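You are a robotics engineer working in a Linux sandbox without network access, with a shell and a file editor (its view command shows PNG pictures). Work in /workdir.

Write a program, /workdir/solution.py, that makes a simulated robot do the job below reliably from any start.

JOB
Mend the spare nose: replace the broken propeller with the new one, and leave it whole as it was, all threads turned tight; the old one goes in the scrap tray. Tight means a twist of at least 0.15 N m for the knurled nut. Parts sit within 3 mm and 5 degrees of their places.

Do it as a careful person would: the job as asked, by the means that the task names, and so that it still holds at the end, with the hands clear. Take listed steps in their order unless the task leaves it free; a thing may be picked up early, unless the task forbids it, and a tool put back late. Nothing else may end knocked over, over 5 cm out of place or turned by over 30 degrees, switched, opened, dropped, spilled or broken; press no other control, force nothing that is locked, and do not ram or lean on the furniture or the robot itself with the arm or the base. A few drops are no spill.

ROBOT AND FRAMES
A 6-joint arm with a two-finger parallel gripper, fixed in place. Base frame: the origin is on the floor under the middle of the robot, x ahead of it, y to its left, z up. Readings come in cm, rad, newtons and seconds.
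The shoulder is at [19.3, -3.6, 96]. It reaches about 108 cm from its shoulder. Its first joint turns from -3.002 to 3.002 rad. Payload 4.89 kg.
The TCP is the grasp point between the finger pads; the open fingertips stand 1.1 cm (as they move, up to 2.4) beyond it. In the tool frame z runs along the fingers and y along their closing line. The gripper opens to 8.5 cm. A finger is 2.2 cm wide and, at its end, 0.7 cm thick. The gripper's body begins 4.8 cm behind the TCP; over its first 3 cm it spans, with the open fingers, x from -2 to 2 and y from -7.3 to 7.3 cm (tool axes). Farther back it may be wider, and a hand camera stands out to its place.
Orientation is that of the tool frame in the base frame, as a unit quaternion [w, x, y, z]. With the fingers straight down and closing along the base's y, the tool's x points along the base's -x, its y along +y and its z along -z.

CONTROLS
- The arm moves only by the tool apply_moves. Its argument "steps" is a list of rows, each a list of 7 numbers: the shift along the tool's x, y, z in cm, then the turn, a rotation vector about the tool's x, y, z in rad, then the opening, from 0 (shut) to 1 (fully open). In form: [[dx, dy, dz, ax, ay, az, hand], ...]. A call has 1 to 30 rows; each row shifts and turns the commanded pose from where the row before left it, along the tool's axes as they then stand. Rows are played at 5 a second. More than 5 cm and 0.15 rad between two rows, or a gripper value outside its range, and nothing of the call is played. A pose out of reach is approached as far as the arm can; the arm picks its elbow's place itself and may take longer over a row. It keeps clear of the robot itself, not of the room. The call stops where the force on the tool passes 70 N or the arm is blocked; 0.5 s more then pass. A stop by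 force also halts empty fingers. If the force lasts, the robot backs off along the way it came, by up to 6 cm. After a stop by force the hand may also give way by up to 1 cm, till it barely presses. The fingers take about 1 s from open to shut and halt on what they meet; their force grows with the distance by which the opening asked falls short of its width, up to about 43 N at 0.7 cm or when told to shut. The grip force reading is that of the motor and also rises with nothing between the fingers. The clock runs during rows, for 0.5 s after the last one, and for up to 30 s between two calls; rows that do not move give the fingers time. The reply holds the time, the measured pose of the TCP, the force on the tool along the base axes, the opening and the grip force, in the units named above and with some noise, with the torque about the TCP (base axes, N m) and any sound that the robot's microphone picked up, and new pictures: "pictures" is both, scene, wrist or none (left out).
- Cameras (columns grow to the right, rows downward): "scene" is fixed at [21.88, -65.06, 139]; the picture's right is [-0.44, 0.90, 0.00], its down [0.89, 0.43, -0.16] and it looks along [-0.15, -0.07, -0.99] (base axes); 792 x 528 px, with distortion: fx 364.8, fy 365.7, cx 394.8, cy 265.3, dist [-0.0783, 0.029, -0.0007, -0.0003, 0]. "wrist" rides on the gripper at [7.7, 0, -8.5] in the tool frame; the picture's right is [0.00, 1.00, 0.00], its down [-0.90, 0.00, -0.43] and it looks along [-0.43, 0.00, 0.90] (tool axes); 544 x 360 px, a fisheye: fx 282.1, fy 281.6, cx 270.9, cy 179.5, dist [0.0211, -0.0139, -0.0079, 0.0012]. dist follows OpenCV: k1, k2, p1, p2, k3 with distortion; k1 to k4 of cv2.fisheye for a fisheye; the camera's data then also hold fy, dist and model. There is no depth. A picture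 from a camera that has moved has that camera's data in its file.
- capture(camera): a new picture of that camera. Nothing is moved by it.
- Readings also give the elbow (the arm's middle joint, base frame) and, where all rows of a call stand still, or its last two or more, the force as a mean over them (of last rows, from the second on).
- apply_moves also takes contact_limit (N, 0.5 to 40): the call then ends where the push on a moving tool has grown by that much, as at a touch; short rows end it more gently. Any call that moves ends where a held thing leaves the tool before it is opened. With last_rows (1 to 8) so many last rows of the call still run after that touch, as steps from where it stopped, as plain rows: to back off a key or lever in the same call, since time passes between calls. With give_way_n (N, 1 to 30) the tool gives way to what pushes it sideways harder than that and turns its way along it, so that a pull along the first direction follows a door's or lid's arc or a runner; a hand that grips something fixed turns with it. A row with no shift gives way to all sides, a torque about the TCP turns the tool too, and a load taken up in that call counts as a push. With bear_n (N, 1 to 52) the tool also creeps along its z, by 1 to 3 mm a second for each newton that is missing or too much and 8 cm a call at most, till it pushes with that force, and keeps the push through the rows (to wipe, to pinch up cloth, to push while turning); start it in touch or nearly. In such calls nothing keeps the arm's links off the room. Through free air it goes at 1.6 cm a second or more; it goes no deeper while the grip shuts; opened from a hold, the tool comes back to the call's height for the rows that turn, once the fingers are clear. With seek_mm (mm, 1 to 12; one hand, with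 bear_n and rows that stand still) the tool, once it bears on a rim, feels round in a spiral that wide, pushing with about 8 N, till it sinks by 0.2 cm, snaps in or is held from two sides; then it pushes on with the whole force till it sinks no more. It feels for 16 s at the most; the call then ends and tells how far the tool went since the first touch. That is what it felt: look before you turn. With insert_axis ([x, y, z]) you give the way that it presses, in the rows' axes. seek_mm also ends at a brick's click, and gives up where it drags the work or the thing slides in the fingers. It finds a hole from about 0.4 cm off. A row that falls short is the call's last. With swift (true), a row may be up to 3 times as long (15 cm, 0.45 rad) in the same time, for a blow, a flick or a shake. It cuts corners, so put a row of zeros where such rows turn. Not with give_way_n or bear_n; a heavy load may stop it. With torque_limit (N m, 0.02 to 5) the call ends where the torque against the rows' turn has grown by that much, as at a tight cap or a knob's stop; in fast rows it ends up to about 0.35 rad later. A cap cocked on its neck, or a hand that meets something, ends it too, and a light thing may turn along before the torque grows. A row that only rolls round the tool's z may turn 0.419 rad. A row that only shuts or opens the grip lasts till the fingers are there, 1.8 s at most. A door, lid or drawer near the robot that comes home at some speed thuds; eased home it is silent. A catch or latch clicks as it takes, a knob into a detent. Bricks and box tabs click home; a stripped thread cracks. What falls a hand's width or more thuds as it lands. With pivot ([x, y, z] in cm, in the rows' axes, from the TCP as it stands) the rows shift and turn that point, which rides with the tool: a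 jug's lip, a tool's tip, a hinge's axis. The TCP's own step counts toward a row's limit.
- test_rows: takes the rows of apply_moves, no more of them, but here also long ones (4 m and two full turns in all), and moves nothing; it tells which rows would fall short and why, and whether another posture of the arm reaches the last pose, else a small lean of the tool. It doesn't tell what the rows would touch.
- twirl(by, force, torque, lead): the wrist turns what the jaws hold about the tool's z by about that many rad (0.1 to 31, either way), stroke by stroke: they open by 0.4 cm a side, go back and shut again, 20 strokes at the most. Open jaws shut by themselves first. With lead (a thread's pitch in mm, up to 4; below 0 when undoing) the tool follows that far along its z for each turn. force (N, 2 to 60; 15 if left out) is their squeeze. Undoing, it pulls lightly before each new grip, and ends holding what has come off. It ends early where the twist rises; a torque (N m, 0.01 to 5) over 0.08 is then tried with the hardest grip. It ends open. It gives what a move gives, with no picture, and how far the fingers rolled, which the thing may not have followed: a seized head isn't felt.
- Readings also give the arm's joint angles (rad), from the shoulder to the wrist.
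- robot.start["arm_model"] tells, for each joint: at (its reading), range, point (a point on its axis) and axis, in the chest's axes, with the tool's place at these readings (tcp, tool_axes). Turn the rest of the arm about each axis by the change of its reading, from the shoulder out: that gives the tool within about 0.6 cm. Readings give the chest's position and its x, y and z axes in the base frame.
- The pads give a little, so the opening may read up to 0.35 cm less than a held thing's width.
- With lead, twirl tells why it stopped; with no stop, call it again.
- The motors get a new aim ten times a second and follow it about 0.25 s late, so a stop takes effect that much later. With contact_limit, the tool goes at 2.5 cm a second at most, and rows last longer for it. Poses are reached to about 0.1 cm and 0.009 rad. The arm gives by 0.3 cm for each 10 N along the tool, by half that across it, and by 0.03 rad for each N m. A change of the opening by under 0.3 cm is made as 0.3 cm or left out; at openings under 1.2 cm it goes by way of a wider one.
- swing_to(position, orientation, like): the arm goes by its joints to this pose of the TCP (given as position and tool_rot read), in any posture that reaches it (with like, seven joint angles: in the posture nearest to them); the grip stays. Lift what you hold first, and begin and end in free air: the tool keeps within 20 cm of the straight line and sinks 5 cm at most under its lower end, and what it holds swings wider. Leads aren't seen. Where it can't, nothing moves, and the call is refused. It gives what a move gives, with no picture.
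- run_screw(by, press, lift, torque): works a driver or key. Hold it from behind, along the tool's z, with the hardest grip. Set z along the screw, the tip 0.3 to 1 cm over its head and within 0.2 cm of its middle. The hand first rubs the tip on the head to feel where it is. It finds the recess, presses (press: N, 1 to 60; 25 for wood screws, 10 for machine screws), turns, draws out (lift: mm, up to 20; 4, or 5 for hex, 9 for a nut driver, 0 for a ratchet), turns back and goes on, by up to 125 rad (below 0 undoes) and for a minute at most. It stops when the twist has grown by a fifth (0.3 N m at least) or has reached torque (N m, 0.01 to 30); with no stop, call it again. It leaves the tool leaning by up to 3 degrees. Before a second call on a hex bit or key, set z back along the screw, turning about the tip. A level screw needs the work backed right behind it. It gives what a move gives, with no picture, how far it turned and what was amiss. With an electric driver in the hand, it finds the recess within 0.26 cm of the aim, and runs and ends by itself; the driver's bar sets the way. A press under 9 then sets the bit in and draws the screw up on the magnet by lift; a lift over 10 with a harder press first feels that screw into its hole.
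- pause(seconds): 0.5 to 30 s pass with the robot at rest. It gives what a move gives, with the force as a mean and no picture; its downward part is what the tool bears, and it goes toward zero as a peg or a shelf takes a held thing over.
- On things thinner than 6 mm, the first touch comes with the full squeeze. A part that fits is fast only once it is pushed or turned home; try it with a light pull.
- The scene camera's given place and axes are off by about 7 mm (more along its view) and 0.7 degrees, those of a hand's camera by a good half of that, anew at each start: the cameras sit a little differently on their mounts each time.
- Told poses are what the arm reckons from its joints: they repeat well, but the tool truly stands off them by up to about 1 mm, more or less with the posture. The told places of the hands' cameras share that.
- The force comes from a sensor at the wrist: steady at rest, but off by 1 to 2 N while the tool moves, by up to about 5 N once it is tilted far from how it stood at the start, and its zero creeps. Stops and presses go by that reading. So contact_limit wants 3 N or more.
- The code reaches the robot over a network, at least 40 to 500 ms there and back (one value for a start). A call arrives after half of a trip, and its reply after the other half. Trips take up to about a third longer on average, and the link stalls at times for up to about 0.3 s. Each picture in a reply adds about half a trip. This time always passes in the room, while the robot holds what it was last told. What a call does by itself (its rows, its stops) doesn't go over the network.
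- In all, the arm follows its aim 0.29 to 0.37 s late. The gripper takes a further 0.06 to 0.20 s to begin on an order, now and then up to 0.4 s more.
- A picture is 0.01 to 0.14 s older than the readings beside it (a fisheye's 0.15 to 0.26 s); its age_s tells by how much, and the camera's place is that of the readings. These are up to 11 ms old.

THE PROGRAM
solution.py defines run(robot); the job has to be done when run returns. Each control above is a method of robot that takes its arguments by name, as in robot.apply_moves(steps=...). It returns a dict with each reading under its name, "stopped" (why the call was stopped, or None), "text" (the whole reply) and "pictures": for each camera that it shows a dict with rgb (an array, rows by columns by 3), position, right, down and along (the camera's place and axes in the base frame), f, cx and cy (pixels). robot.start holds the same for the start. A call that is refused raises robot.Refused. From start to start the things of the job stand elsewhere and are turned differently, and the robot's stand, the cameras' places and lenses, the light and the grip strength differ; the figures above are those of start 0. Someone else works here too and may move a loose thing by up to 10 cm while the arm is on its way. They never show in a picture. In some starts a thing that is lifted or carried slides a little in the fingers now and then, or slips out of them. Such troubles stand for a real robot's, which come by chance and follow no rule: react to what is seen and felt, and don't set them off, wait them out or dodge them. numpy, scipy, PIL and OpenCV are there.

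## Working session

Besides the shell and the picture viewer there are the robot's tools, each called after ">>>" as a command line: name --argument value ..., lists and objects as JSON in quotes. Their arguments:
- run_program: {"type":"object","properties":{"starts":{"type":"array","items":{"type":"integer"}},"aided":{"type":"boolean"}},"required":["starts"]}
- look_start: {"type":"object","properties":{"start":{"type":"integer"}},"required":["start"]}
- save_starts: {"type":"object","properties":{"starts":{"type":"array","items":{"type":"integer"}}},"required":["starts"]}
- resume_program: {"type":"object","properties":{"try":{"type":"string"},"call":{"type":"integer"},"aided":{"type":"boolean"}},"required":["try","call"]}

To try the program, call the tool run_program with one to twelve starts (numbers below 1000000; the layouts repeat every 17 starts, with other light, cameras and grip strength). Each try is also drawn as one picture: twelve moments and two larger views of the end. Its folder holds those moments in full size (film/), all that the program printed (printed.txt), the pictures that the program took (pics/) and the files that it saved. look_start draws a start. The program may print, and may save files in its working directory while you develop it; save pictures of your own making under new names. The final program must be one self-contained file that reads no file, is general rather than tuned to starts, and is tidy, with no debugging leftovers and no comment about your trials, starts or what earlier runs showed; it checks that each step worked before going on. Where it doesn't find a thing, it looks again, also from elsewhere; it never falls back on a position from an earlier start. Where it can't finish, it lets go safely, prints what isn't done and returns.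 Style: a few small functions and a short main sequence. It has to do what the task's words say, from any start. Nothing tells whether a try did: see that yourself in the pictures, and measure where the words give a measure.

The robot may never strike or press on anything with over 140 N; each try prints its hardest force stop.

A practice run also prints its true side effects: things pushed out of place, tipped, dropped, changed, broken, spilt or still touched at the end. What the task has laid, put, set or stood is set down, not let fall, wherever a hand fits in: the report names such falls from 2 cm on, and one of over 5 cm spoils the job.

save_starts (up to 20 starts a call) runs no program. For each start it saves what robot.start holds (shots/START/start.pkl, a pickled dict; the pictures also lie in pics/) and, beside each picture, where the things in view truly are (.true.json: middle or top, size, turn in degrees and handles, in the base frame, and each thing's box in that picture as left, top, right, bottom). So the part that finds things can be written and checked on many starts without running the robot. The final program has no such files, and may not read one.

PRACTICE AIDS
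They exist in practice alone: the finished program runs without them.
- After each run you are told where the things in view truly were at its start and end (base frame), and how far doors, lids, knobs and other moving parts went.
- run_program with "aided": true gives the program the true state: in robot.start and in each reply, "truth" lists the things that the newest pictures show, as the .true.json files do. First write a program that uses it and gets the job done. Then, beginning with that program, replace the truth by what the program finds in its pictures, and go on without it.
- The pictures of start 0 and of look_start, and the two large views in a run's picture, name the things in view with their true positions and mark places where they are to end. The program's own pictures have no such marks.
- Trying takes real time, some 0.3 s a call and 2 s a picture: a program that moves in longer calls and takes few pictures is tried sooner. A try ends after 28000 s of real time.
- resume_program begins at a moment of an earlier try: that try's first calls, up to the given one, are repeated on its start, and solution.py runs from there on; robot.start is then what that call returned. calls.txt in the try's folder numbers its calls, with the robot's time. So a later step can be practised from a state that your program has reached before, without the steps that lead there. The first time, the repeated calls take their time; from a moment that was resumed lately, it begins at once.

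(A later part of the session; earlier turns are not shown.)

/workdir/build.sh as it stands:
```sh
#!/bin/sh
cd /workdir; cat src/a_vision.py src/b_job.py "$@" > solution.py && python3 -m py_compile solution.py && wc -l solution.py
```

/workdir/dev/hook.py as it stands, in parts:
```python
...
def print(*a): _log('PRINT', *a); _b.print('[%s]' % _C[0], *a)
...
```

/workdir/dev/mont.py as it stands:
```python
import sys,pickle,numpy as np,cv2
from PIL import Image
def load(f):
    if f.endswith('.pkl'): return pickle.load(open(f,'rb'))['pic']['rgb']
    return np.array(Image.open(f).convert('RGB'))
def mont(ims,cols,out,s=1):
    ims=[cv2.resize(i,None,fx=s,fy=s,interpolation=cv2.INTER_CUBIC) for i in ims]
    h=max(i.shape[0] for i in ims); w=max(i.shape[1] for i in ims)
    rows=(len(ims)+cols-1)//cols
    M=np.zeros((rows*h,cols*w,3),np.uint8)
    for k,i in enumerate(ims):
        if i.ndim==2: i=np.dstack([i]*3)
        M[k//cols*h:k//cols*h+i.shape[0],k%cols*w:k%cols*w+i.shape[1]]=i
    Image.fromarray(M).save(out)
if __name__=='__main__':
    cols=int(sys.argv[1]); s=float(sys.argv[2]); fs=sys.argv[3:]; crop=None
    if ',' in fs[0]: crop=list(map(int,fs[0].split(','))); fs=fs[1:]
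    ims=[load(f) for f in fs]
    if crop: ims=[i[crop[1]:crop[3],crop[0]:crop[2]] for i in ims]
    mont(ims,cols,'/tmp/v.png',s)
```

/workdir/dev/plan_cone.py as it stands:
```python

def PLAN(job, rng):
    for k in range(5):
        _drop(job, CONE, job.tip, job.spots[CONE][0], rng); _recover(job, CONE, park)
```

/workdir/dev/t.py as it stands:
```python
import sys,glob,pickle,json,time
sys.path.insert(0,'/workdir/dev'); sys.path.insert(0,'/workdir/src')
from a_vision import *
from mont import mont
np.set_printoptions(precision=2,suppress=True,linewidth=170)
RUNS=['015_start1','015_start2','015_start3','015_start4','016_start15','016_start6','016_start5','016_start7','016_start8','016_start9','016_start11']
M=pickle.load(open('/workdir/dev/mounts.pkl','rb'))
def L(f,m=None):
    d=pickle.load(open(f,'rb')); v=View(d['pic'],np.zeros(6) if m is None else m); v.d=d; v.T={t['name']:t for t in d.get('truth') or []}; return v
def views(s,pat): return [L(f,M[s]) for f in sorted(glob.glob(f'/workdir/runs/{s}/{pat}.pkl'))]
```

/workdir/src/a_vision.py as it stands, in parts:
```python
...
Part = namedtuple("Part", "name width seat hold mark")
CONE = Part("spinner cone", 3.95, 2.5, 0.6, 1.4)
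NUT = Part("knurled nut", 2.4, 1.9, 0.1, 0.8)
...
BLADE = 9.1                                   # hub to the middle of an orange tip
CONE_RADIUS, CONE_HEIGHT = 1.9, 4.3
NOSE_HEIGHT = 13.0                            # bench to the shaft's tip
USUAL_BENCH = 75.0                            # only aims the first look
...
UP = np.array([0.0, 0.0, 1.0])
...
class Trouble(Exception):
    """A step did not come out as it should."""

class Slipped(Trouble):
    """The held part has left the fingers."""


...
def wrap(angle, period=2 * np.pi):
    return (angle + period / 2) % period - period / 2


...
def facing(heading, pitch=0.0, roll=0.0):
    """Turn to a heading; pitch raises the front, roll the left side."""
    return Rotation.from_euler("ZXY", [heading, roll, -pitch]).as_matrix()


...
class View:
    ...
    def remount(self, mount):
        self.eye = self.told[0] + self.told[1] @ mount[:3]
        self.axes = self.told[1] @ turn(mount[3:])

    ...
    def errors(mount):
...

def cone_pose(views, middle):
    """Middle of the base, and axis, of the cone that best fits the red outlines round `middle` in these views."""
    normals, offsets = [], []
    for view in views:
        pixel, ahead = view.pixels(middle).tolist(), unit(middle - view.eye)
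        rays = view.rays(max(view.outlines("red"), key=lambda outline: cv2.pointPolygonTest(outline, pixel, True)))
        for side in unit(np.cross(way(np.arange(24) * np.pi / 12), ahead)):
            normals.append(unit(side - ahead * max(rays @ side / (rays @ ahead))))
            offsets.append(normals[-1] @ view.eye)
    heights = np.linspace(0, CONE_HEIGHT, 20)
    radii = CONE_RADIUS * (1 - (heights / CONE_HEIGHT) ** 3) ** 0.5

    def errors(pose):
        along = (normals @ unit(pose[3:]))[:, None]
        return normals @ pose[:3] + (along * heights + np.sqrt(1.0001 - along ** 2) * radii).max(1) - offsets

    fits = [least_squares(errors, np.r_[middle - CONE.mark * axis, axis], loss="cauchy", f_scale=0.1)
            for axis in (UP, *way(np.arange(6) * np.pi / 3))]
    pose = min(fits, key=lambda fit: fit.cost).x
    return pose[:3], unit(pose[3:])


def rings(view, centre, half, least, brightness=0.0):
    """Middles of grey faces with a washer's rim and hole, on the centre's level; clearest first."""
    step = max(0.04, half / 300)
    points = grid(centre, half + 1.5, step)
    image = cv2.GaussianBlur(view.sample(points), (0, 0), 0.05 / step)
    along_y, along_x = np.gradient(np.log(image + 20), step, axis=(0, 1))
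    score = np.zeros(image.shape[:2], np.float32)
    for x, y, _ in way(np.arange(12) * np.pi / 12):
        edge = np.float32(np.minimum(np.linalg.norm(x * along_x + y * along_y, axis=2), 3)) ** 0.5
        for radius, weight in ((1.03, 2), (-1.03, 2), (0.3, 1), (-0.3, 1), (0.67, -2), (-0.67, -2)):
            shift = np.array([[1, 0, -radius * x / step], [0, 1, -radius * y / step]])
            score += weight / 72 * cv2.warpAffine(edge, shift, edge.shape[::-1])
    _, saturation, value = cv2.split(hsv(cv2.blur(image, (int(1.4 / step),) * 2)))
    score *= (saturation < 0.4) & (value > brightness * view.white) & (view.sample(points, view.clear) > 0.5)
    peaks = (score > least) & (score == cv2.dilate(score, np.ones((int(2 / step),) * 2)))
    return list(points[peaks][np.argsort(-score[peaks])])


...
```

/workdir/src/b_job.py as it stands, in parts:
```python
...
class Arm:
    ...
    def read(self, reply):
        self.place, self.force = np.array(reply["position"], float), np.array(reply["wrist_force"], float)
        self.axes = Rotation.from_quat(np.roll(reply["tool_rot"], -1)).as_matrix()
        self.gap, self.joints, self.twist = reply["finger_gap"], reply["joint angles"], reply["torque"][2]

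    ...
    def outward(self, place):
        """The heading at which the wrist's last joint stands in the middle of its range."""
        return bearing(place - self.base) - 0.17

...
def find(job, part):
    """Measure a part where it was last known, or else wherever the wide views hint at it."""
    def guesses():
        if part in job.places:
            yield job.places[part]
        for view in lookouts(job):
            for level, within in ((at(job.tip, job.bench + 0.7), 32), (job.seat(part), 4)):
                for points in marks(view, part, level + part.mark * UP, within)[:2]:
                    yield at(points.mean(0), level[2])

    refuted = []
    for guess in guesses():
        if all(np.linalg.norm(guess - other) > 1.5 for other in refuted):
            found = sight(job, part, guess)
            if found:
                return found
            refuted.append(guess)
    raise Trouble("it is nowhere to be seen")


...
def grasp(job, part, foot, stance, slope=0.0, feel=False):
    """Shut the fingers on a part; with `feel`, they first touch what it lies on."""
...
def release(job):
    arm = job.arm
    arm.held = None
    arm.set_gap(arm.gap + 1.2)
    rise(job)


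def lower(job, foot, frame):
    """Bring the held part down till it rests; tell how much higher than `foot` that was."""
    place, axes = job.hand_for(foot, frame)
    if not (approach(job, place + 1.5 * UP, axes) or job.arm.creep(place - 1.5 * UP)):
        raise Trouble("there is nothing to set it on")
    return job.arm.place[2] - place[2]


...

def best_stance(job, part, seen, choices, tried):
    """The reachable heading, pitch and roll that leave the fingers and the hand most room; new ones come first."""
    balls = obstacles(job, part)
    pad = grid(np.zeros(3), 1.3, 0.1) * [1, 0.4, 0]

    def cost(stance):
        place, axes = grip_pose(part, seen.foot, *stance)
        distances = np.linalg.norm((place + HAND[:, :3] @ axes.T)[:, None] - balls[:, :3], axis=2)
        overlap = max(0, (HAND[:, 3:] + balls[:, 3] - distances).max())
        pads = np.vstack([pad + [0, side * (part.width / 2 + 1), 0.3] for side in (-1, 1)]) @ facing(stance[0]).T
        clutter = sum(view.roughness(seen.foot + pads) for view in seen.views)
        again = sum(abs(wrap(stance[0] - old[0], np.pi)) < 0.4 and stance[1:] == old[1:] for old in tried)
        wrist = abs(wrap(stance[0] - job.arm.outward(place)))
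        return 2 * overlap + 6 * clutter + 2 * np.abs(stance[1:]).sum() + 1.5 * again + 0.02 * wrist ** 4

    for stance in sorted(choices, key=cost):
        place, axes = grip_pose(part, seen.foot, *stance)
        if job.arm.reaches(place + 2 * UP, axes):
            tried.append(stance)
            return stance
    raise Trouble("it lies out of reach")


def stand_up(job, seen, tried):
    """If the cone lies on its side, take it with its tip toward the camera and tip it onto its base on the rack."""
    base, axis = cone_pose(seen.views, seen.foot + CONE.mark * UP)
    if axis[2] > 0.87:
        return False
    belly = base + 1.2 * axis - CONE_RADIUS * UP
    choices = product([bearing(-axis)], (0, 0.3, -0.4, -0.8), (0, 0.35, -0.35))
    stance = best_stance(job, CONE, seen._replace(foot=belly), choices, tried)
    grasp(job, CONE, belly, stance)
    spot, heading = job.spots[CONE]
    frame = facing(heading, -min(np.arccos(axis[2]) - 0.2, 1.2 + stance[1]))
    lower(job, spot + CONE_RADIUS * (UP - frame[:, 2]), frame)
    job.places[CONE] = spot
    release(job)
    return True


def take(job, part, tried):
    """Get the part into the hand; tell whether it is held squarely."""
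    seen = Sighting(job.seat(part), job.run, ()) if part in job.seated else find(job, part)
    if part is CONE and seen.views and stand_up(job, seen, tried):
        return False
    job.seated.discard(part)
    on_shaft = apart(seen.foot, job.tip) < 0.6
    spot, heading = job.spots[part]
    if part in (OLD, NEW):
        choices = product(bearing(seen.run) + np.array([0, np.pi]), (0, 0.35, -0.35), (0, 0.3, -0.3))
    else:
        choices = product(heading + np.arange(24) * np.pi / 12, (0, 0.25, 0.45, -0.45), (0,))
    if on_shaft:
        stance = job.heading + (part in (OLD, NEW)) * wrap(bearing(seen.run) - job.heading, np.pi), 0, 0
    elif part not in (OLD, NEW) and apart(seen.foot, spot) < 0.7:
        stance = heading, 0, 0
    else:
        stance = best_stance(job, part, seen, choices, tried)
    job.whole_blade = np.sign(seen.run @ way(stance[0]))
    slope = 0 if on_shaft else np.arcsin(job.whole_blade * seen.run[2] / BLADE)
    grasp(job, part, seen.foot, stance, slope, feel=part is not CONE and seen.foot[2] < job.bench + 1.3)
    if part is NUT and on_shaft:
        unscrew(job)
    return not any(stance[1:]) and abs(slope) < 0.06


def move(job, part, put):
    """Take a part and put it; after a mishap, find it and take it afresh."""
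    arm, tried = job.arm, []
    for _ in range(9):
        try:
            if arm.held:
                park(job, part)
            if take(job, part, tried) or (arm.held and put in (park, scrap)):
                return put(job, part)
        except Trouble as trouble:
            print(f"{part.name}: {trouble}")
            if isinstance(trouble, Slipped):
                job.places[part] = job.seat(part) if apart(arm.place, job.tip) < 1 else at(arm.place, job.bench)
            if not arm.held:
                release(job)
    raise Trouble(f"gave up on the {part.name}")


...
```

View /tmp/v.png

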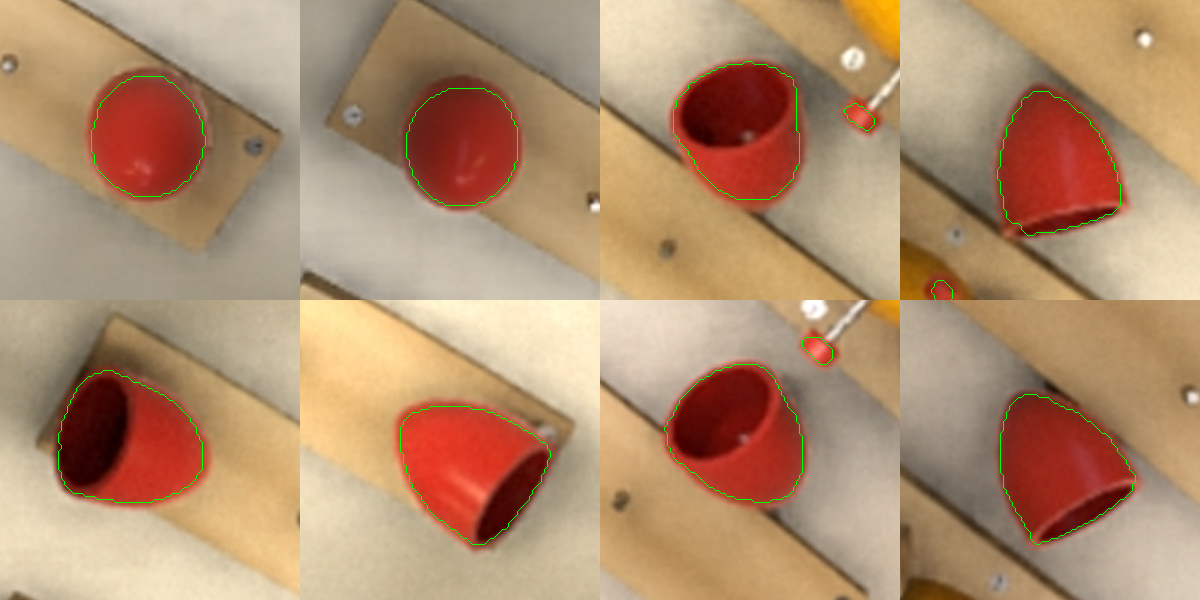

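```bash
cd /workdir && python3 - <<'EOF'
a=open('src/a_vision.py').read(); b=open('src/b_job.py').read()
def rep(s,old,new):
    assert s.count(old)==1,(s.count(old),old); return s.replace(old,new)
i=a.index("    def errors(pose):"); j=a.index("def rings(")
a=a[:i]+'''    def errors(pose, tilt):
        along = (normals @ facing(pose[3], tilt)[:, 2])[:, None]
        return normals @ pose[:3] + (along * heights + np.sqrt(1.0001 - along ** 2) * radii).max(1) - offsets

    fits = [(least_squares(errors, [*middle, heading], args=[tilt], loss="cauchy", f_scale=0.1), tilt)
            for heading, tilt in [(0, 0), *product(range(6), [CONE_LYING])]]
    fit, tilt = min(fits, key=lambda found: found[0].cost)
    return fit.x[:3], fit.x[3], tilt


'''+a[j:]
a=rep(a,'''    """Middle of the base, and axis, of the cone that best fits the red outlines round `middle` in these views."""''','''    """Base, heading (from tip to base) and tilt of the standing or lying cone that fits the red outlines best."""''')
a=rep(a,"CONE_RADIUS, CONE_HEIGHT = 1.9, 4.3\n","CONE_RADIUS, CONE_HEIGHT = 1.85, 4.25\nCONE_LYING = 2.08                             # tilt of the cone's axis when it lies on its side\n")
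i=b.index("def stand_up("); j=b.index("def take(")
b=b[:i]+'''def stand_up(job, seen, tried):
    """If the cone lies on its side, take it with its tip toward the camera and tip it onto its base on the rack."""
    base, heading, tilt = cone_pose(seen.views, seen.foot + CONE.mark * UP)
    if not tilt:
        return False
    belly = base + facing(heading, tilt)[:, 2] - 1.4 * UP
    choices = product([heading], (0.45, 0.25, 0, -0.4, -0.8), (0, 0.35, -0.35))
    stance = best_stance(job, CONE, seen._replace(foot=belly), choices, tried, liked=0.45)
    grasp(job, CONE, belly, stance)
    spot = job.spots[CONE][0]
    out = job.arm.outward(spot)
    frame = facing(out + np.copysign(2.1, wrap(heading - out)), -1.2 - stance[1])
    lower(job, spot + 1.9 * UP - 1.4 * frame[:, 2], frame)
    job.places[CONE] = spot
    release(job)
    return True


'''+b[j:]
b=rep(b,"def best_stance(job, part, seen, choices, tried):","def best_stance(job, part, seen, choices, tried, liked=0.0):")
b=rep(b,"        return 2 * overlap + 6 * clutter + 2 * np.abs(stance[1:]).sum() + 1.5 * again + 0.02 * wrist ** 4","        return 2 * overlap + 6 * clutter + 2 * (abs(stance[1] - liked) + abs(stance[2])) + 1.5 * again + wrist ** 4 / 50")
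b=rep(b,'''    raise Trouble("it is nowhere to be seen")''','''    raise Lost(f"the {part.name} is nowhere to be seen")''')
b=rep(b,'''        except Trouble as trouble:
            print(f"{part.name}: {trouble}")
''','''        except Lost:
            raise
        except Trouble as trouble:
            print(f"{part.name}: {trouble}")
''')
a=rep(a,'''class Slipped(Trouble):''','''class Lost(Trouble):
    """A thing was looked for everywhere, in vain."""


class Slipped(Trouble):''')
open('src/a_vision.py','w').write(a); open('src/b_job.py','w').write(b)
EOF
cat > /tmp/t2.py <<'EOF'
exec(open('/workdir/dev/t.py').read())
import re
src=open('/workdir/src/a_vision.py').read().replace("return fit.x[:3], fit.x[3], tilt","return fit.x[:3], fit.x[3], tilt, fits[0][0].cost, min(f[0].cost for f in fits[1:])")
ns={}; exec(src,ns)
up=[];ly=[]
for d in sorted(glob.glob('/workdir/runs/02[01]_*')):
    L_=open(d+'/log.txt').read().split('\n')
    for i,l in enumerate(L_):
        if l.startswith('SIGHT spinner'):
            pics=[];j=i+1
            while j<len(L_)-1 and 'truth' not in L_[j]:
                if 'pic' in L_[j]: pics.append(int(L_[j].split()[1]))
                j+=1
            if '-> sight' not in L_[j-1]: continue
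            foot=np.array(re.findall(r'\[(.*?)\]',L_[j-1])[0].split(),float)
            vs=[L(f'{d}/{k:03d}.pkl') for k in pics[-2:]]
            for v in vs: v.remount(v.d['mount'])
            t=vs[-1].T['spinner cone']
            f,h,tl,c0,c1=ns['cone_pose'](vs,foot+1.4*UP)
            if t['tilt']<10: up.append((c0,c1))
            else: ly.append((c0,c1)); print(d[-3:],t['tilt'],round(np.degrees(wrap(h-np.radians(t['yaw']))),0),f+2.3*facing(h,tl)[:,2]-t['centre'],round(c0,2),round(c1,2))
up=np.array(up); print(len(up),up.max(0),up.min(0),(up[:,0]/up[:,1]).max())
EOF
python3 /tmp/t2.py
```

```text
115 119 -106.0 [-0.08  0.02 -0.47] 0.33 0.14
115 119 -105.0 [-0.07 -0.03 -0.15] 0.38 0.11
115 119 -104.0 [-0.06 -0.02 -0.23] 0.39 0.11
115 119 -105.0 [-0.01 -0.05 -0.18] 0.38 0.11
115 119 -104.0 [-0.04 -0.02 -0.15] 0.38 0.13
115 119 -93.0 [-0.02  0.01 -0.21] 0.37 0.11
115 119 -91.0 [-0.08  0.   -0.12] 0.4 0.13
116 119 -111.0 [-0.03  0.03 -0.44] 0.4 0.12
116 119 -106.0 [ 0.11 -0.03 -0.12] 0.4 0.07
116 119 -105.0 [ 0.1   0.01 -0.11] 0.41 0.1
116 119 -105.0 [ 0.08 -0.   -0.16] 0.41 0.1
116 119 -87.0 [ 0.1  -0.04 -0.32] 0.37 0.04
116 119 -87.0 [ 0.1  -0.04 -0.32] 0.37 0.04
116 119 -87.0 [ 0.1  -0.04 -0.32] 0.37 0.04
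116 119 -87.0 [ 0.1  -0.04 -0.32] 0.37 0.04
116 119 -87.0 [ 0.1  -0.04 -0.32] 0.37 0.04
117 119 -105.0 [-0.05 -0.07 -0.23] 0.41 0.07
117 119 -105.0 [-0.03 -0.08 -0.09] 0.38 0.06
50 [0.23 0.5 ] [0.05 0.22] 0.582372564644226
```

```bash
cd /workdir && ./build.sh dev/hook.py dev/drops.py dev/plan_cone.py
```

```text
970 solution.py
```

>>> run_program --starts '[115,116,117,118]' --aided true

```text
start 115: the program ran to its end; ended at 340 s after 161 calls; force stops 0; side effects: none; picture: runs/022_start115/film.png
truly, at the start (base frame, cm): new propeller middle [24.0, -60.7, 76.5], turned -45.0 degrees; spinner cone middle [16.9, -74.9, 86.8], turned -135.0 degrees; broken propeller middle [15.9, -75.8, 83.9], turned -135.0 degrees; scrap tray top [-2.5, -84.4, 74.4], turned -139.0 degrees; brown carton back bottom flap middle [41.5, -28.5, 75.0], turned to 0.0 degrees (shut 90.0, open 0.0); brown carton right bottom flap middle [39.9, -30.7, 74.4], turned to -0.0 degrees (shut 90.0, open 0.0); brown carton back wall middle [47.1, -34.1, 75.0], turned to 178.0 degrees (shut 90.0, open 0.0); brown carton right wall middle [45.2, -36.0, 74.4], turned to 2.0 degrees (shut 90.0, open 0.0); red tape gun middle [33.7, -51.5, 76.9], turned -43.0 degrees; brown carton right top flap middle [50.5, -41.3, 74.4], turned to -0.0 degrees (shut 90.0, open 0.0); brown carton back top flap middle [52.7, -39.6, 75.0], turned to 0.0 degrees (shut 90.0, open 0.0); brown carton front bottom flap middle [51.1, -18.9, 74.2], turned to 0.0 degrees (shut 90.0, open 0.0); brown carton left bottom flap middle [53.3, -17.2, 74.8], turned to 0.0 degrees (shut 90.0, open 0.0); brown carton left wall middle [58.6, -22.6, 74.8], turned to 2.0 degrees (shut 90.0, open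 0.0); brown carton front top flap middle [62.3, -30.1, 74.2], turned to 0.0 degrees (shut 90.0, open 0.0); brown carton left top flap middle [63.9, -27.9, 74.8], turned to 0.0 degrees (shut 90.0, open 0.0)
truly, at the end (base frame, cm): new propeller middle [24.0, -60.7, 76.5], turned -45.0 degrees; thick washer middle [16.9, -74.9, 84.7], turned -135.0 degrees; knurled nut middle [16.9, -74.9, 85.6], turned -135.0 degrees; spinner cone middle [3.2, -68.3, 76.5], turned -104.0 degrees; broken propeller middle [15.9, -75.8, 83.9], turned -135.0 degrees; scrap tray top [-2.5, -84.4, 74.4], turned -139.0 degrees; red tape gun middle [33.7, -51.5, 76.9], turned -43.0 degrees; scrap tray middle [-2.5, -84.4, 75.3], turned -139.0 degrees
truly, parts that move: brown carton back bottom flap turns from 90 (shut) to 0 (open) degrees: 0 at the start, 0 to 0 on the way, 0 at the end; brown carton right bottom flap turns from 90 (shut) to 0 (open) degrees: -0 at the start, -0 to -0 on the way, -0 at the end; brown carton back wall turns from 90 (shut) to 0 (open) degrees: 178 at the start, 178 to 178 on the way, 178 at the end; brown carton right wall turns from 90 (shut) to 0 (open) degrees: 2 at the start, 2 to 2 on the way, 2 at the end; brown carton right top flap turns from 90 (shut) to 0 (open) degrees: -0 at the start, -0 to -0 on the way, -0 at the end; brown carton back top flap turns from 90 (shut) to 0 (open) degrees: 0 at the start, 0 to 0 on the way, 0 at the end; brown carton front bottom flap turns from 90 (shut) to 0 (open) degrees: 0 at the start, 0 to 0 on the way, 0 at the end; brown carton left bottom flap turns from 90 (shut) to 0 (open) degrees: 0 at the start, 0 to 0 on the way, 0 at the end
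[47] DROPPED spinner cone u -21.1 v 0.8 z [72.3, 79.1] tilt 119 yaw 137.0
[70] spinner cone: the arm did not get there
[92] spinner cone: the arm did not get there
[114] spinner cone: the arm did not get there
[136] spinner cone: the arm did not get there
[145] spinner cone: the arm did not get there
[148] spinner cone: the arm did not get there
[151] spinner cone: the arm did not get there
[154] spinner cone: the arm did not get there
[157] spinner cone: the arm did not get there
[158] FAILED gave up on the spinner cone

start 116: the program ran to its end; ended at 1385 s after 662 calls; force stops 0; side effects: prop spinner on the floor; picture: runs/022_start116/film.png
truly, at the start (base frame, cm): new propeller middle [27.5, -64.3, 76.5], turned -45.0 degrees; spinner cone middle [20.4, -78.4, 86.8], turned -135.0 degrees; broken propeller middle [19.5, -79.4, 83.9], turned -135.0 degrees; scrap tray top [13.5, -91.9, 74.4], turned -131.0 degrees; brown carton back wall middle [50.7, -37.6, 75.0], turned to 178.0 degrees (shut 90.0, open 0.0); brown carton back bottom flap middle [45.1, -32.0, 75.0], turned to 0.0 degrees (shut 90.0, open 0.0); brown carton back top flap middle [56.3, -43.2, 75.0], turned to 0.0 degrees (shut 90.0, open 0.0); brown carton front bottom flap middle [54.6, -22.4, 74.2], turned to 0.0 degrees (shut 90.0, open 0.0); red tape gun middle [37.2, -55.0, 76.9], turned -43.0 degrees; brown carton left wall middle [62.2, -26.1, 74.8], turned to 2.0 degrees (shut 90.0, open 0.0); brown carton left bottom flap middle [56.8, -20.8, 74.8], turned to 0.0 degrees (shut 90.0, open 0.0); brown carton front top flap middle [65.8, -33.6, 74.2], turned to 0.0 degrees (shut 90.0, open 0.0); brown carton left top flap middle [67.5, -31.4,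 74.8], turned to 0.0 degrees (shut 90.0, open 0.0)
truly, at the end (base frame, cm): new propeller middle [27.5, -64.3, 76.5], turned -45.0 degrees; knurled nut middle [20.4, -78.4, 85.6], turned -135.0 degrees; spinner cone middle [-2.8, -55.0, 1.7], turned 39.0 degrees; broken propeller middle [19.5, -79.4, 83.9], turned -135.0 degrees; scrap tray top [13.5, -91.9, 74.4], turned -131.0 degrees; red tape gun middle [37.6, -55.5, 76.9], turned -43.0 degrees; scrap tray middle [13.5, -91.9, 75.3], turned -131.0 degrees
truly, parts that move: brown carton back wall turns from 90 (shut) to 0 (open) degrees: 178 at the start, 178 to 178 on the way, 178 at the end; brown carton back bottom flap turns from 90 (shut) to 0 (open) degrees: 0 at the start, 0 to 0 on the way, 0 at the end; brown carton back top flap turns from 90 (shut) to 0 (open) degrees: 0 at the start, 0 to 0 on the way, 0 at the end; brown carton front bottom flap turns from 90 (shut) to 0 (open) degrees: 0 at the start, 0 to 0 on the way, 0 at the end; brown carton left wall turns from 90 (shut) to 0 (open) degrees: 2 at the start, 2 to 2 on the way, 2 at the end; brown carton left bottom flap turns from 90 (shut) to 0 (open) degrees: 0 at the start, 0 to 0 on the way, 0 at the end; brown carton front top flap turns from 90 (shut) to 0 (open) degrees: 0 at the start, 0 to 0 on the way, 0 at the end; brown carton left top flap turns from 90 (shut) to 0 (open) degrees: 0 at the start, 0 to 0 on the way, 0 at the end
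[51] DROPPED spinner cone u -9.0 v -0.8 z [72.4, 78.9] tilt 119 yaw -144.0
[78] spinner cone: the arm did not get there
[107] spinner cone: the arm did not get there
[137] spinner cone: the arm did not get there
[164] spinner cone: the arm did not get there
[167] spinner cone: it slipped out of the fingers
[186] spinner cone: something is in the way of the hand
[244]    recovered in 193 u -14.6 v -6.3 z [74.8, 79.3] tilt 0 yaw -60.0
[269] DROPPED spinner cone u -19.9 v -19.9 z [72.1, 79.3] tilt 119 yaw -104.0
[297] spinner cone: the arm did not get there
[327] spinner cone: the arm did not get there
[357] spinner cone: the arm did not get there
[384] spinner cone: the arm did not get there
[386] spinner cone: it slipped out of the fingers
[422]    recovered in 153 u -14.6 v -6.3 z [74.8, 79.3] tilt 0 yaw 118.0
[447] DROPPED spinner cone u -9.9 v -7.4 z [72.1, 79.3] tilt 119 yaw 44.0
[476] spinner cone: the arm did not get there
[504] spinner cone: it slipped out of the fingers
[518] spinner cone: the arm did not get there
[537] spinner cone: the arm did not get there
[567] spinner cone: the arm did not get there
[594] spinner cone: the arm did not get there
[622] spinner cone: the arm did not get there
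[624] spinner cone: it slipped out of the fingers
[659] FAILED the spinner cone is nowhere to be seen

start 117: the program ran to its end; ended at 643 s after 362 calls; force stops 0; side effects: none; picture: runs/022_start117/film.png
truly, at the start (base frame, cm): new propeller middle [27.5, -71.4, 76.5], turned -45.0 degrees; spinner cone middle [20.4, -85.5, 86.8], turned -135.0 degrees; broken propeller middle [19.5, -86.4, 83.9], turned -135.0 degrees; scrap tray top [6.9, -97.5, 74.4], turned -130.0 degrees; red tape gun middle [37.2, -62.1, 76.9], turned -43.0 degrees; brown carton right bottom flap middle [43.4, -41.3, 74.4], turned to -0.0 degrees (shut 90.0, open 0.0); brown carton back bottom flap middle [45.1, -39.1, 75.0], turned to 0.0 degrees (shut 90.0, open 0.0); brown carton right wall middle [48.7, -46.6, 74.4], turned to 2.0 degrees (shut 90.0, open 0.0); brown carton back wall middle [50.7, -44.7, 75.0], turned to 178.0 degrees (shut 90.0, open 0.0)
truly, at the end (base frame, cm): new propeller middle [27.5, -71.4, 76.5], turned -45.0 degrees; knurled nut middle [20.4, -85.5, 85.6], turned -135.0 degrees; spinner cone middle [6.7, -78.9, 76.5], turned 113.0 degrees; broken propeller middle [19.5, -86.4, 83.9], turned -135.0 degrees; scrap tray top [6.9, -97.5, 74.4], turned -130.0 degrees; red tape gun middle [37.2, -62.1, 76.9], turned -43.0 degrees; scrap tray middle [6.9, -97.5, 75.3], turned -130.0 degrees
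truly, parts that move: brown carton right bottom flap turns from 90 (shut) to 0 (open) degrees: -0 at the start, -0 to -0 on the way, -0 at the end; brown carton back bottom flap turns from 90 (shut) to 0 (open) degrees: 0 at the start, 0 to 0 on the way, 0 at the end; brown carton right wall turns from 90 (shut) to 0 (open) degrees: 2 at the start, 2 to 2 on the way, 2 at the end; brown carton back wall turns from 90 (shut) to 0 (open) degrees: 178 at the start, 178 to 178 on the way, 178 at the end; brown carton right top flap turns from 90 (shut) to 0 (open) degrees: -0 at the start, -0 to -0 on the way, -0 at the end; brown carton back top flap turns from 90 (shut) to 0 (open) degrees: 0 at the start, 0 to 0 on the way, 0 at the end
[56] DROPPED spinner cone u -9.1 v -0.8 z [72.2, 79.3] tilt 126 yaw -163.0
[83] spinner cone: the arm did not get there
[117] spinner cone: the arm did not get there
[150] spinner cone: the arm did not get there
[182] spinner cone: the arm did not get there
[216] spinner cone: the arm did not get there
[249] spinner cone: the arm did not get there
[281] spinner cone: the arm did not get there
[315] spinner cone: the arm did not get there
[348] spinner cone: the arm did not get there
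[348] FAILED gave up on the spinner cone

start 118: the program ran to its end; ended at 995 s after 416 calls; force stops 0; side effects: scrap tray tipped; picture: runs/022_start118/film.png
truly, at the start (base frame, cm): new propeller middle [54.9, -26.0, 76.5], turned 0.0 degrees; spinner cone middle [59.9, -41.0, 86.8], turned -90.0 degrees; broken propeller middle [59.9, -42.3, 83.9], turned -90.0 degrees; scrap tray top [51.4, -59.2, 74.4], turned -97.0 degrees; red tape gun middle [55.3, -12.6, 76.9], turned 2.0 degrees; scrap tray middle [51.4, -59.2, 75.3], turned -97.0 degrees
truly, at the end (base frame, cm): new propeller middle [54.9, -26.0, 76.5], turned -15.0 degrees; knurled nut middle [59.9, -41.0, 85.6], turned -90.0 degrees; spinner cone middle [45.5, -47.1, 77.1], turned -3.0 degrees; broken propeller middle [60.2, -42.2, 83.9], turned -76.0 degrees; scrap tray top [60.4, -59.4, 76.2], turned 97.0 degrees; red tape gun middle [55.7, -11.6, 76.9], turned 10.0 degrees; propeller leaflet middle [81.4, -44.8, 87.3], turned -82.0 degrees; scrap tray middle [60.4, -59.4, 75.3], turned 97.0 degrees
truly, parts that move: brown carton right wall turns from 90 (shut) to 0 (open) degrees: 2 at the start, 2 to 2 on the way, 2 at the end; brown carton right top flap turns from 90 (shut) to 0 (open) degrees: -0 at the start, -0 to -0 on the way, -0 at the end; brown carton right bottom flap turns from 90 (shut) to 0 (open) degrees: -0 at the start, -0 to -0 on the way, -0 at the end; brown carton back wall turns from 90 (shut) to 0 (open) degrees: 178 at the start, 178 to 178 on the way, 178 at the end; brown carton back top flap turns from 90 (shut) to 0 (open) degrees: 0 at the start, 0 to 0 on the way, 0 at the end; brown carton back bottom flap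 turns from 90 (shut) to 0 (open) degrees: 0 at the start, 0 to 0 on the way, 0 at the end
[38] DROPPED spinner cone u -9.6 v -5.5 z [72.4, 79.0] tilt 119 yaw -52.0
[53] spinner cone: the arm did not get there
[104]    recovered in 66 u -14.5 v -6.1 z [74.8, 79.3] tilt 0 yaw 31.0
[121] DROPPED spinner cone u -15.0 v -10.4 z [72.3, 79.1] tilt 119 yaw -163.0
[134] spinner cone: something is in the way of the fingers
[148] spinner cone: something is in the way of the fingers
[194]    recovered in 73 u -14.5 v -6.2 z [74.8, 79.3] tilt 0 yaw 54.0
[211] DROPPED spinner cone u -13.9 v -6.1 z [74.8, 79.4] tilt 0 yaw 50.0
[234]    recovered in 23 u -14.5 v -6.3 z [74.8, 79.3] tilt 0 yaw 50.0
[251] DROPPED spinner cone u 1.4 v -8.3 z [72.3, 79.1] tilt 119 yaw -148.0
[266] spinner cone: something is in the way of the hand
[347]    recovered in 96 u -14.6 v -6.3 z [74.8, 79.3] tilt 0 yaw 75.0
[364] DROPPED spinner cone u -15.6 v -11.3 z [72.4, 78.9] tilt 119 yaw -163.0
[413]    recovered in 49 u -14.4 v -6.2 z [74.8, 79.3] tilt 0 yaw -3.0
```

```bash
cd /workdir && for s in 115 117; do sed -n '/DROPPED/,$p' runs/022_start$s/log.txt | grep -A9 "^LOWER" | cut -c1-270 | head -9; done; echo; sed -n '/DROPPED/,$p' runs/022_start118/log.txt | cut -c1-200 | sed -n 12,62p | grep -v "pic\|truth"
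```

```text
LOWER [  3.2  -69.98  76.8 ] 
  #67 apply 126.8 [2.59, -60.34, 81.77] [-0.8, 0.1, 0.0] -0.04 3.92 q7 2.8 
  #68 apply 129.0 [2.53, -60.29, 93.01] [-0.9, -0.1, 0.7] -0.07 3.92 q7 2.8 
  #69 apply 131.0 [0.73, -61.54, 93.07] [-0.1, -0.2, -0.4] 0.0 3.92 q7 2.5  out of reach, approached as far as the arm can: row 6 (row 6: the arm would meet the robot's body; short by 0.2 cm and 0.052 rad)
  #70 apply 132.0 [0.75, -61.54, 93.07] [0.4, -0.1, -0.5] -0.01 3.92 q7 2.5  out of reach, approached as far as the arm can: row 1 (row 1: the arm would meet the robot's body; short by 0.4 cm and 0.105 rad)
PRINT spinner cone: the arm did not get there
PARK spinner cone 
LOWER [  2.18 -69.02  74.79] 
  #71 apply 136.8 [4.38, -66.88, 92.98] [0.6, -0.7, 0.0] -0.06 3.92 q7 0.6 
LOWER [  4.46 -80.2   76.67] 
  #75 apply 123.2 [12.77, -78.9, 81.72] [0.0, 0.4, 0.0] -0.04 4.0 q7 -0.7 
  #77 apply 125.6 [12.75, -78.88, 92.81] [0.3, 0.4, 0.2] -0.06 3.95 q7 -0.7 
  test would fall short: row 5 (row 5: the arm would meet the robot's body; short by 0.1 cm and 0.105 rad; no clear p
  test would fall short: row 5 (row 5: the arm would meet the robot's body; short by 0.2 cm and 0.105 rad; no clear p
  test would fall short: row 5 (row 5: the arm would meet the robot's body; short by 0.3 cm and 0.105 rad; no clear p
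  test would fall short: row 5 (row 5: the arm would meet the robot's body; short by 0.4 cm and 0.105 rad; no clear p
  #82 apply 131.6 [12.06, -69.64, 92.87] [0.2, -0.2, -2.4] 0.04 3.95 q7 -1.8  out of reach, approached as far as the arm can: row 22 (row 22: the arm would meet the robot's body; short by 0.4 cm and 0.087 rad)
  #83 apply 132.7 [12.04, -69.64, 92.83] [0.2, -0.4, -2.3] 0.02 3.95 q7 -1.8  out of reach, approached as far as the arm can: row 1 (row 1: the arm would meet the robot's body; short by 0.2 cm and 0.052 rad)

 -> best_stance (np.float64(-0.2925780132815547), 0.45, 0)
GRASP spinner cone [ 51.3  -46.65  74.68] [-0.29  0.45  0.  ] 
  #44 apply 89.3 [48.64, -46.27, 92.87] [0.4, 0.4, 0.6] -0.02 5.44 q7 1.5 
  #45 apply 94.3 [47.71, -45.59, 92.81] [0.9, 1.3, 1.4] -0.15 5.44 q7 -0.8 
  #46 apply 98.7 [47.79, -45.62, 84.48] [0.4, 0.7, 1.7] -0.1 5.44 q7 -0.8 {'contact_limit': 5}
  #47 apply 102.2 [50.24, -46.25, 79.22] [1.2, 0.8, 2.3] -0.12 5.44 q7 -0.8 {'contact_limit': 5}
  #48 apply 105.5 [50.83, -46.58, 77.88] [0.7, 1.2, 1.5] -0.12 5.44 q7 -0.8 {'contact_limit': 4}
  #49 apply 107.5 [50.82, -46.57, 77.89] [1.4, 1.2, 2.0] -0.14 3.87 q7 -0.8 
LOWER [ 44.67 -48.29  76.64] 
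  #50 apply 110.7 [49.18, -46.07, 81.49] [1.2, 0.9, 1.1] -0.11 3.87 q7 -0.8 
  #51 apply 112.9 [49.18, -46.01, 92.86] [0.9, 0.8, 1.0] -0.14 3.87 q7 -0.8 
  #52 apply 118.1 [49.0, -40.93, 92.88] [-1.7, 0.3, -0.6] 0.19 3.87 q7 -1.7  out of reach, approached as far as the arm can: row 22 (row 22: the arm would meet the robot's body; short by 0.2 cm and 0.
  #53 apply 119.1 [49.01, -40.93, 92.88] [-1.6, 0.2, -0.6] 0.17 3.87 q7 -1.7  out of reach, approached as far as the arm can: row 1 (row 1: the arm would meet the robot's body; short by 0.2 cm and 0.0
PRINT spinner cone: the arm did not get there
PARK spinner cone 
LOWER [ 45.36 -47.08  74.63] 
  #54 apply 125.9 [45.31, -44.04, 92.81] [0.0, 0.9, 0.9] -0.03 3.87 q7 0.6 
  #55 apply 126.9 [45.3, -44.06, 92.81] [-0.2, 0.9, 1.0] -0.01 3.87 q7 0.6 
  #56 apply 131.3 [45.33, -44.02, 84.71] [-1.4, 1.6, 1.0] 0.08 3.87 q7 0.6 {'contact_limit': 5}
  #57 apply 135.0 [45.39, -46.61, 79.28] [-0.9, -0.1, 1.0] 0.03 3.87 q7 0.5 {'contact_limit': 5}
  #58 apply 136.9 [45.3, -46.59, 78.69] [-0.7, 0.2, 1.7] 0.02 3.87 q7 0.5 {'contact_limit': 4}
 -> lower 0.9612719970708525
  #59 apply 138.7 [45.3, -46.58, 78.69] [-0.5, 0.6, 1.1] 0.01 5.09 q7 0.5 
  #60 apply 140.3 [45.32, -44.83, 82.32] [-0.8, 0.1, 0.3] 0.03 5.09 q7 0.5 
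  #61 apply 141.9 [45.35, -44.79, 92.83] [-0.7, 0.7, 0.7] 0.02 5.09 q7 0.5 
SIGHT spinner cone [ 45.36 -47.08  74.63] 
  #62 apply 146.7 [45.39, -47.13, 92.92] [0.1, 0.8, 0.4] 0.01 8.51 q7 -1.6 
  #64 apply 152.5 [45.33, -47.12, 92.85] [0.2, 0.3, 0.1] 0.0 8.51 q7 1.5 
 -> sight [ 45.23 -46.76  75.22] [0. 0. 0.]
CONE_POSE [ 45.23 -46.76  76.62] 
 -> cone_pose (array([ 45.22, -48.07,  77.43]), np.float64(4.71394574112353), 2.08)
BEST_STANCE spinner cone {'liked': 0.45}
 -> best_stance (np.float64(4.71394574112353), 0.45, 0)
GRASP spinner cone [ 45.21 -47.19  75.54] [4.71 0.45 0.  ] 
  #67 apply 154.8 [45.33, -47.12, 92.85] [0.0, 0.4, 0.0] 0.0 5.44 q7 1.5 
  #68 apply 158.0 [45.21, -43.53, 92.86] [-0.6, 1.0, 0.4] 0.04 5.44 q7 0.6 
  #69 apply 162.0 [45.22, -43.46, 85.31] [-1.5, 0.7, 1.7] 0.07 5.44 q7 0.6 {'contact_limit': 5}
  #70 apply 165.4 [45.21, -46.14, 80.1] [-0.9, 0.5, 1.3] 0.05 5.44 q7 0.5 {'contact_limit': 5}
  #71 apply 168.6 [45.23, -46.67, 78.68] [-0.6, 0.3, 1.4] 0.02 5.44 q7 0.5 {'contact_limit': 4}
  #72 apply 170.6 [45.23, -46.66, 78.7] [-0.9, -0.2, 1.1] 0.04 3.87 q7 0.5 
LOWER [ 46.75 -47.08  76.64] 
  #73 apply 173.8 [45.14, -44.91, 82.29] [0.1, 0.3, 0.4] -0.03 3.87 q7 0.5 
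  #74 apply 176.0 [45.14, -44.9, 92.88] [-1.1, 1.6, 0.2] 0.03 3.87 q7 0.5 
  #75 apply 181.8 [38.07, -47.06, 92.82] [3.1, 1.4, 0.8] -0.31 3.87 q7 1.4 
  #76 apply 187.8 [38.13, -47.07, 80.46] [3.2, 1.5, 2.1] -0.31 3.87 q7 1.4 {'contact_limit': 5}
  #77 apply 191.5 [43.68, -46.98, 78.33] [1.9, 1.2, 0.6] -0.28 3.87 q7 1.7 {'contact_limit': 5}
  #78 apply 194.7 [43.69, -47.01, 76.91] [2.5, 0.7, 1.9] -0.21 3.87 q7 1.7 {'contact_limit': 4}
 -> lower 0.08550908943176694
```

View /workdir/runs/022_start118/film.png

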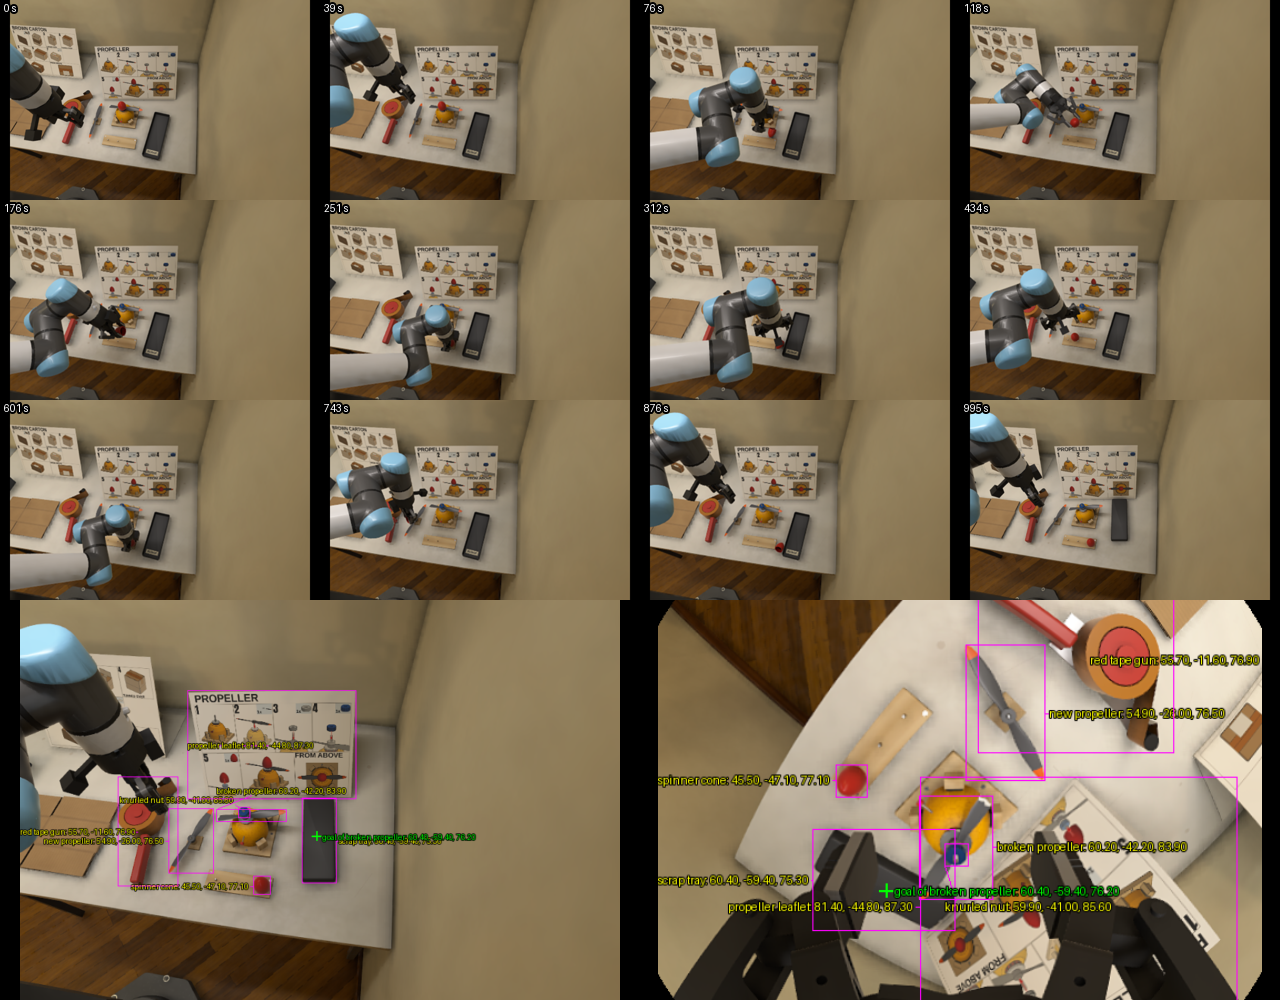

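```bash
cd /workdir && awk '/DROPPED/{n++} n==4' runs/022_start118/log.txt | grep -v "pic\|truth" | cut -c1-150 | awk '/^[A-Z]| ->/ || /contact_limit.: 4/ {print}' | head -48; echo ------; awk '/DROPPED/{n++} n==5' runs/022_start118/log.txt | grep -v "pic" | cut -c1-170 | sed -n 8,26p
```

```text
PRINT DROPPED spinner cone u 1.4 v -8.3 z [72.3, 79.1] tilt 119 yaw -148.0
SIGHT spinner cone [ 53.51 -44.15  73.83] 
 -> sight [ 61.93 -49.35  74.12] [0. 0. 0.]
CONE_POSE [ 61.93 -49.35  75.52] 
 -> cone_pose (array([ 63.2 , -49.39,  76.44]), np.float64(-0.06326001901769505), 2.08)
BEST_STANCE spinner cone {'liked': 0.45}
 -> best_stance (np.float64(-0.06326001901769505), -0.4, 0)
GRASP spinner cone [ 62.33 -49.34  74.55] [-0.06 -0.4   0.  ] 
PRINT spinner cone: something is in the way of the hand
SIGHT spinner cone [ 61.93 -49.35  74.12] 
 -> sight [ 61.94 -49.36  74.13] [0. 0. 0.]
CONE_POSE [ 61.94 -49.36  75.53] 
 -> cone_pose (array([ 63.21, -49.41,  76.49]), np.float64(6.194411622331982), 2.08)
BEST_STANCE spinner cone {'liked': 0.45}
 -> best_stance (np.float64(6.194411622331982), -0.4, 0.35)
GRASP spinner cone [ 62.34 -49.33  74.6 ] [ 6.19 -0.4   0.35] 
  #287 apply 675.7 [62.62, -50.18, 78.23] [2.5, -1.0, -0.5] 0.11 5.44 q7 -0.8 {'contact_limit': 4} hardest press of base, trunk or arm so far: 79 N st
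LOWER [ 44.86 -47.95  75.55] 
 -> lower 9.355941704460392
SIGHT spinner cone [ 45.36 -47.08  74.63] 
SIGHT spinner cone [ 48.5  -30.06  74.53] 
 -> sight [ 48.57 -30.09  74.66] [0. 0. 0.]
CONE_POSE [ 48.57 -30.09  76.06] 
 -> cone_pose (array([ 47.52, -29.28,  76.79]), np.float64(2.476147596902254), 2.08)
BEST_STANCE spinner cone {'liked': 0.45}
 -> best_stance (np.float64(2.476147596902254), 0.25, 0)
GRASP spinner cone [ 48.21 -29.82  74.9 ] [2.48 0.25 0.  ] 
  #314 apply 735.8 [48.28, -29.86, 77.94] [2.2, 0.4, 0.3] 0.09 5.44 q7 3.0 {'contact_limit': 4} hardest press of base, trunk or arm so far: 79 N stops
LOWER [ 46.75 -47.08  76.36] 
  #321 apply 760.1 [43.81, -47.03, 76.98] [4.5, 1.9, 2.4] -0.38 3.97 q7 1.7 {'contact_limit': 4} hardest press of base, trunk or arm so far: 79 N stop
 -> lower 0.28234296981862883
SIGHT spinner cone [ 45.36 -47.08  74.63] 
 -> sight [ 43.43 -46.45  74.72] [0. 0. 0.]
CONE_POSE [ 43.43 -46.45  76.12] 
 -> cone_pose (array([ 43.44, -46.44,  74.57]), np.float64(0.0), 0)
BEST_STANCE spinner cone 
 -> best_stance (np.float64(4.4505895925855405), 0, 0)
GRASP spinner cone [ 43.43 -46.45  74.72] [4.45 0.   0.  ] 0.0 {'feel': False}
  #335 apply 795.2 [43.49, -46.43, 77.48] [1.9, 1.0, 0.9] -0.01 5.44 q7 0.7 {'contact_limit': 4} hardest press of base, trunk or arm so far: 79 N stop
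PARK spinner cone 
LOWER [ 45.36 -47.08  74.63] 
  #342 apply 815.2 [45.34, -47.13, 77.5] [2.1, 0.4, 0.7] -0.02 3.87 q7 0.5 {'contact_limit': 4} hardest press of base, trunk or arm so far: 79 N stops
 -> lower 0.03439922812766838
PRINT    recovered in 96 u -14.6 v -6.3 z [74.8, 79.3] tilt 0 yaw 75.0
SIGHT spinner cone [ 45.36 -47.08  74.63] 
 -> sight [ 45.26 -47.12  74.82] [0. 0. 0.]
CONE_POSE [ 45.26 -47.12  76.22] 
 -> cone_pose (array([ 45.24, -47.11,  74.7 ]), np.float64(0.0), 0)
------
  #371 apply 878.5 [43.52, -52.09, 92.82] [2.2, 1.5, 0.6] 0.0 8.51 q7 -1.6  hardest press of base, trunk or arm so far: 79 N stops so far: 1
  #373 apply 884.3 [43.55, -52.18, 92.82] [2.4, 1.0, 0.4] 0.0 8.51 q7 1.5  hardest press of base, trunk or arm so far: 79 N stops so far: 1
 -> sight [ 43.58 -52.09  74.01] [0. 0. 0.]
    truth [44.3, -52.2, 75.7] [72.4, 78.9] -163.0 119
CONE_POSE [ 43.58 -52.09  75.41] 
 -> cone_pose (array([ 42.29, -51.77,  76.68]), np.float64(2.8864987222221803), 2.08)
BEST_STANCE spinner cone {'liked': 0.45}
 -> best_stance (np.float64(2.8864987222221803), 0.45, 0)
GRASP spinner cone [ 43.14 -51.99  74.79] [2.89 0.45 0.  ] 
  #376 apply 886.7 [43.55, -52.18, 92.82] [2.3, 1.1, 0.5] 0.0 5.44 q7 1.5  hardest press of base, trunk or arm so far: 79 N stops so far: 1
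  #377 apply 889.5 [46.79, -52.94, 92.79] [1.9, 0.9, -0.7] 0.1 5.44 q7 2.4  hardest press of base, trunk or arm so far: 79 N stops so far: 1
  #378 apply 894.0 [46.75, -52.94, 84.69] [2.2, 0.9, 0.6] 0.11 5.44 q7 2.4 {'contact_limit': 5} hardest press of base, trunk or arm so far: 79 N stops so far: 1
  #379 apply 897.6 [44.25, -52.26, 79.32] [2.5, 0.4, -0.1] 0.07 5.44 q7 2.4 {'contact_limit': 5} hardest press of base, trunk or arm so far: 79 N stops so far: 1
  #380 apply 900.8 [43.56, -52.07, 77.97] [2.0, 1.0, -0.5] 0.11 5.44 q7 2.4 {'contact_limit': 4} hardest press of base, trunk or arm so far: 79 N stops so far: 1
  #381 apply 907.0 [43.6, -52.12, 78.12] [2.2, 1.2, 3.3] 0.14 4.16 q7 2.4  hardest press of base, trunk or arm so far: 79 N stops so far: 1
LOWER [ 46.75 -47.08  76.64] 
  #382 apply 910.2 [45.26, -52.51, 81.55] [2.0, 0.3, -2.5] 0.05 4.16 q7 2.4  hardest press of base, trunk or arm so far: 79 N stops so far: 1
  #383 apply 912.4 [45.28, -52.47, 92.8] [2.0, 0.9, -2.6] 0.08 4.16 q7 2.4  hardest press of base, trunk or arm so far: 79 N stops so far: 1
  #384 apply 916.2 [38.09, -47.11, 92.77] [4.8, 2.0, -0.3] -0.39 4.16 q7 1.3  hardest press of base, trunk or arm so far: 79 N stops so far: 1
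```

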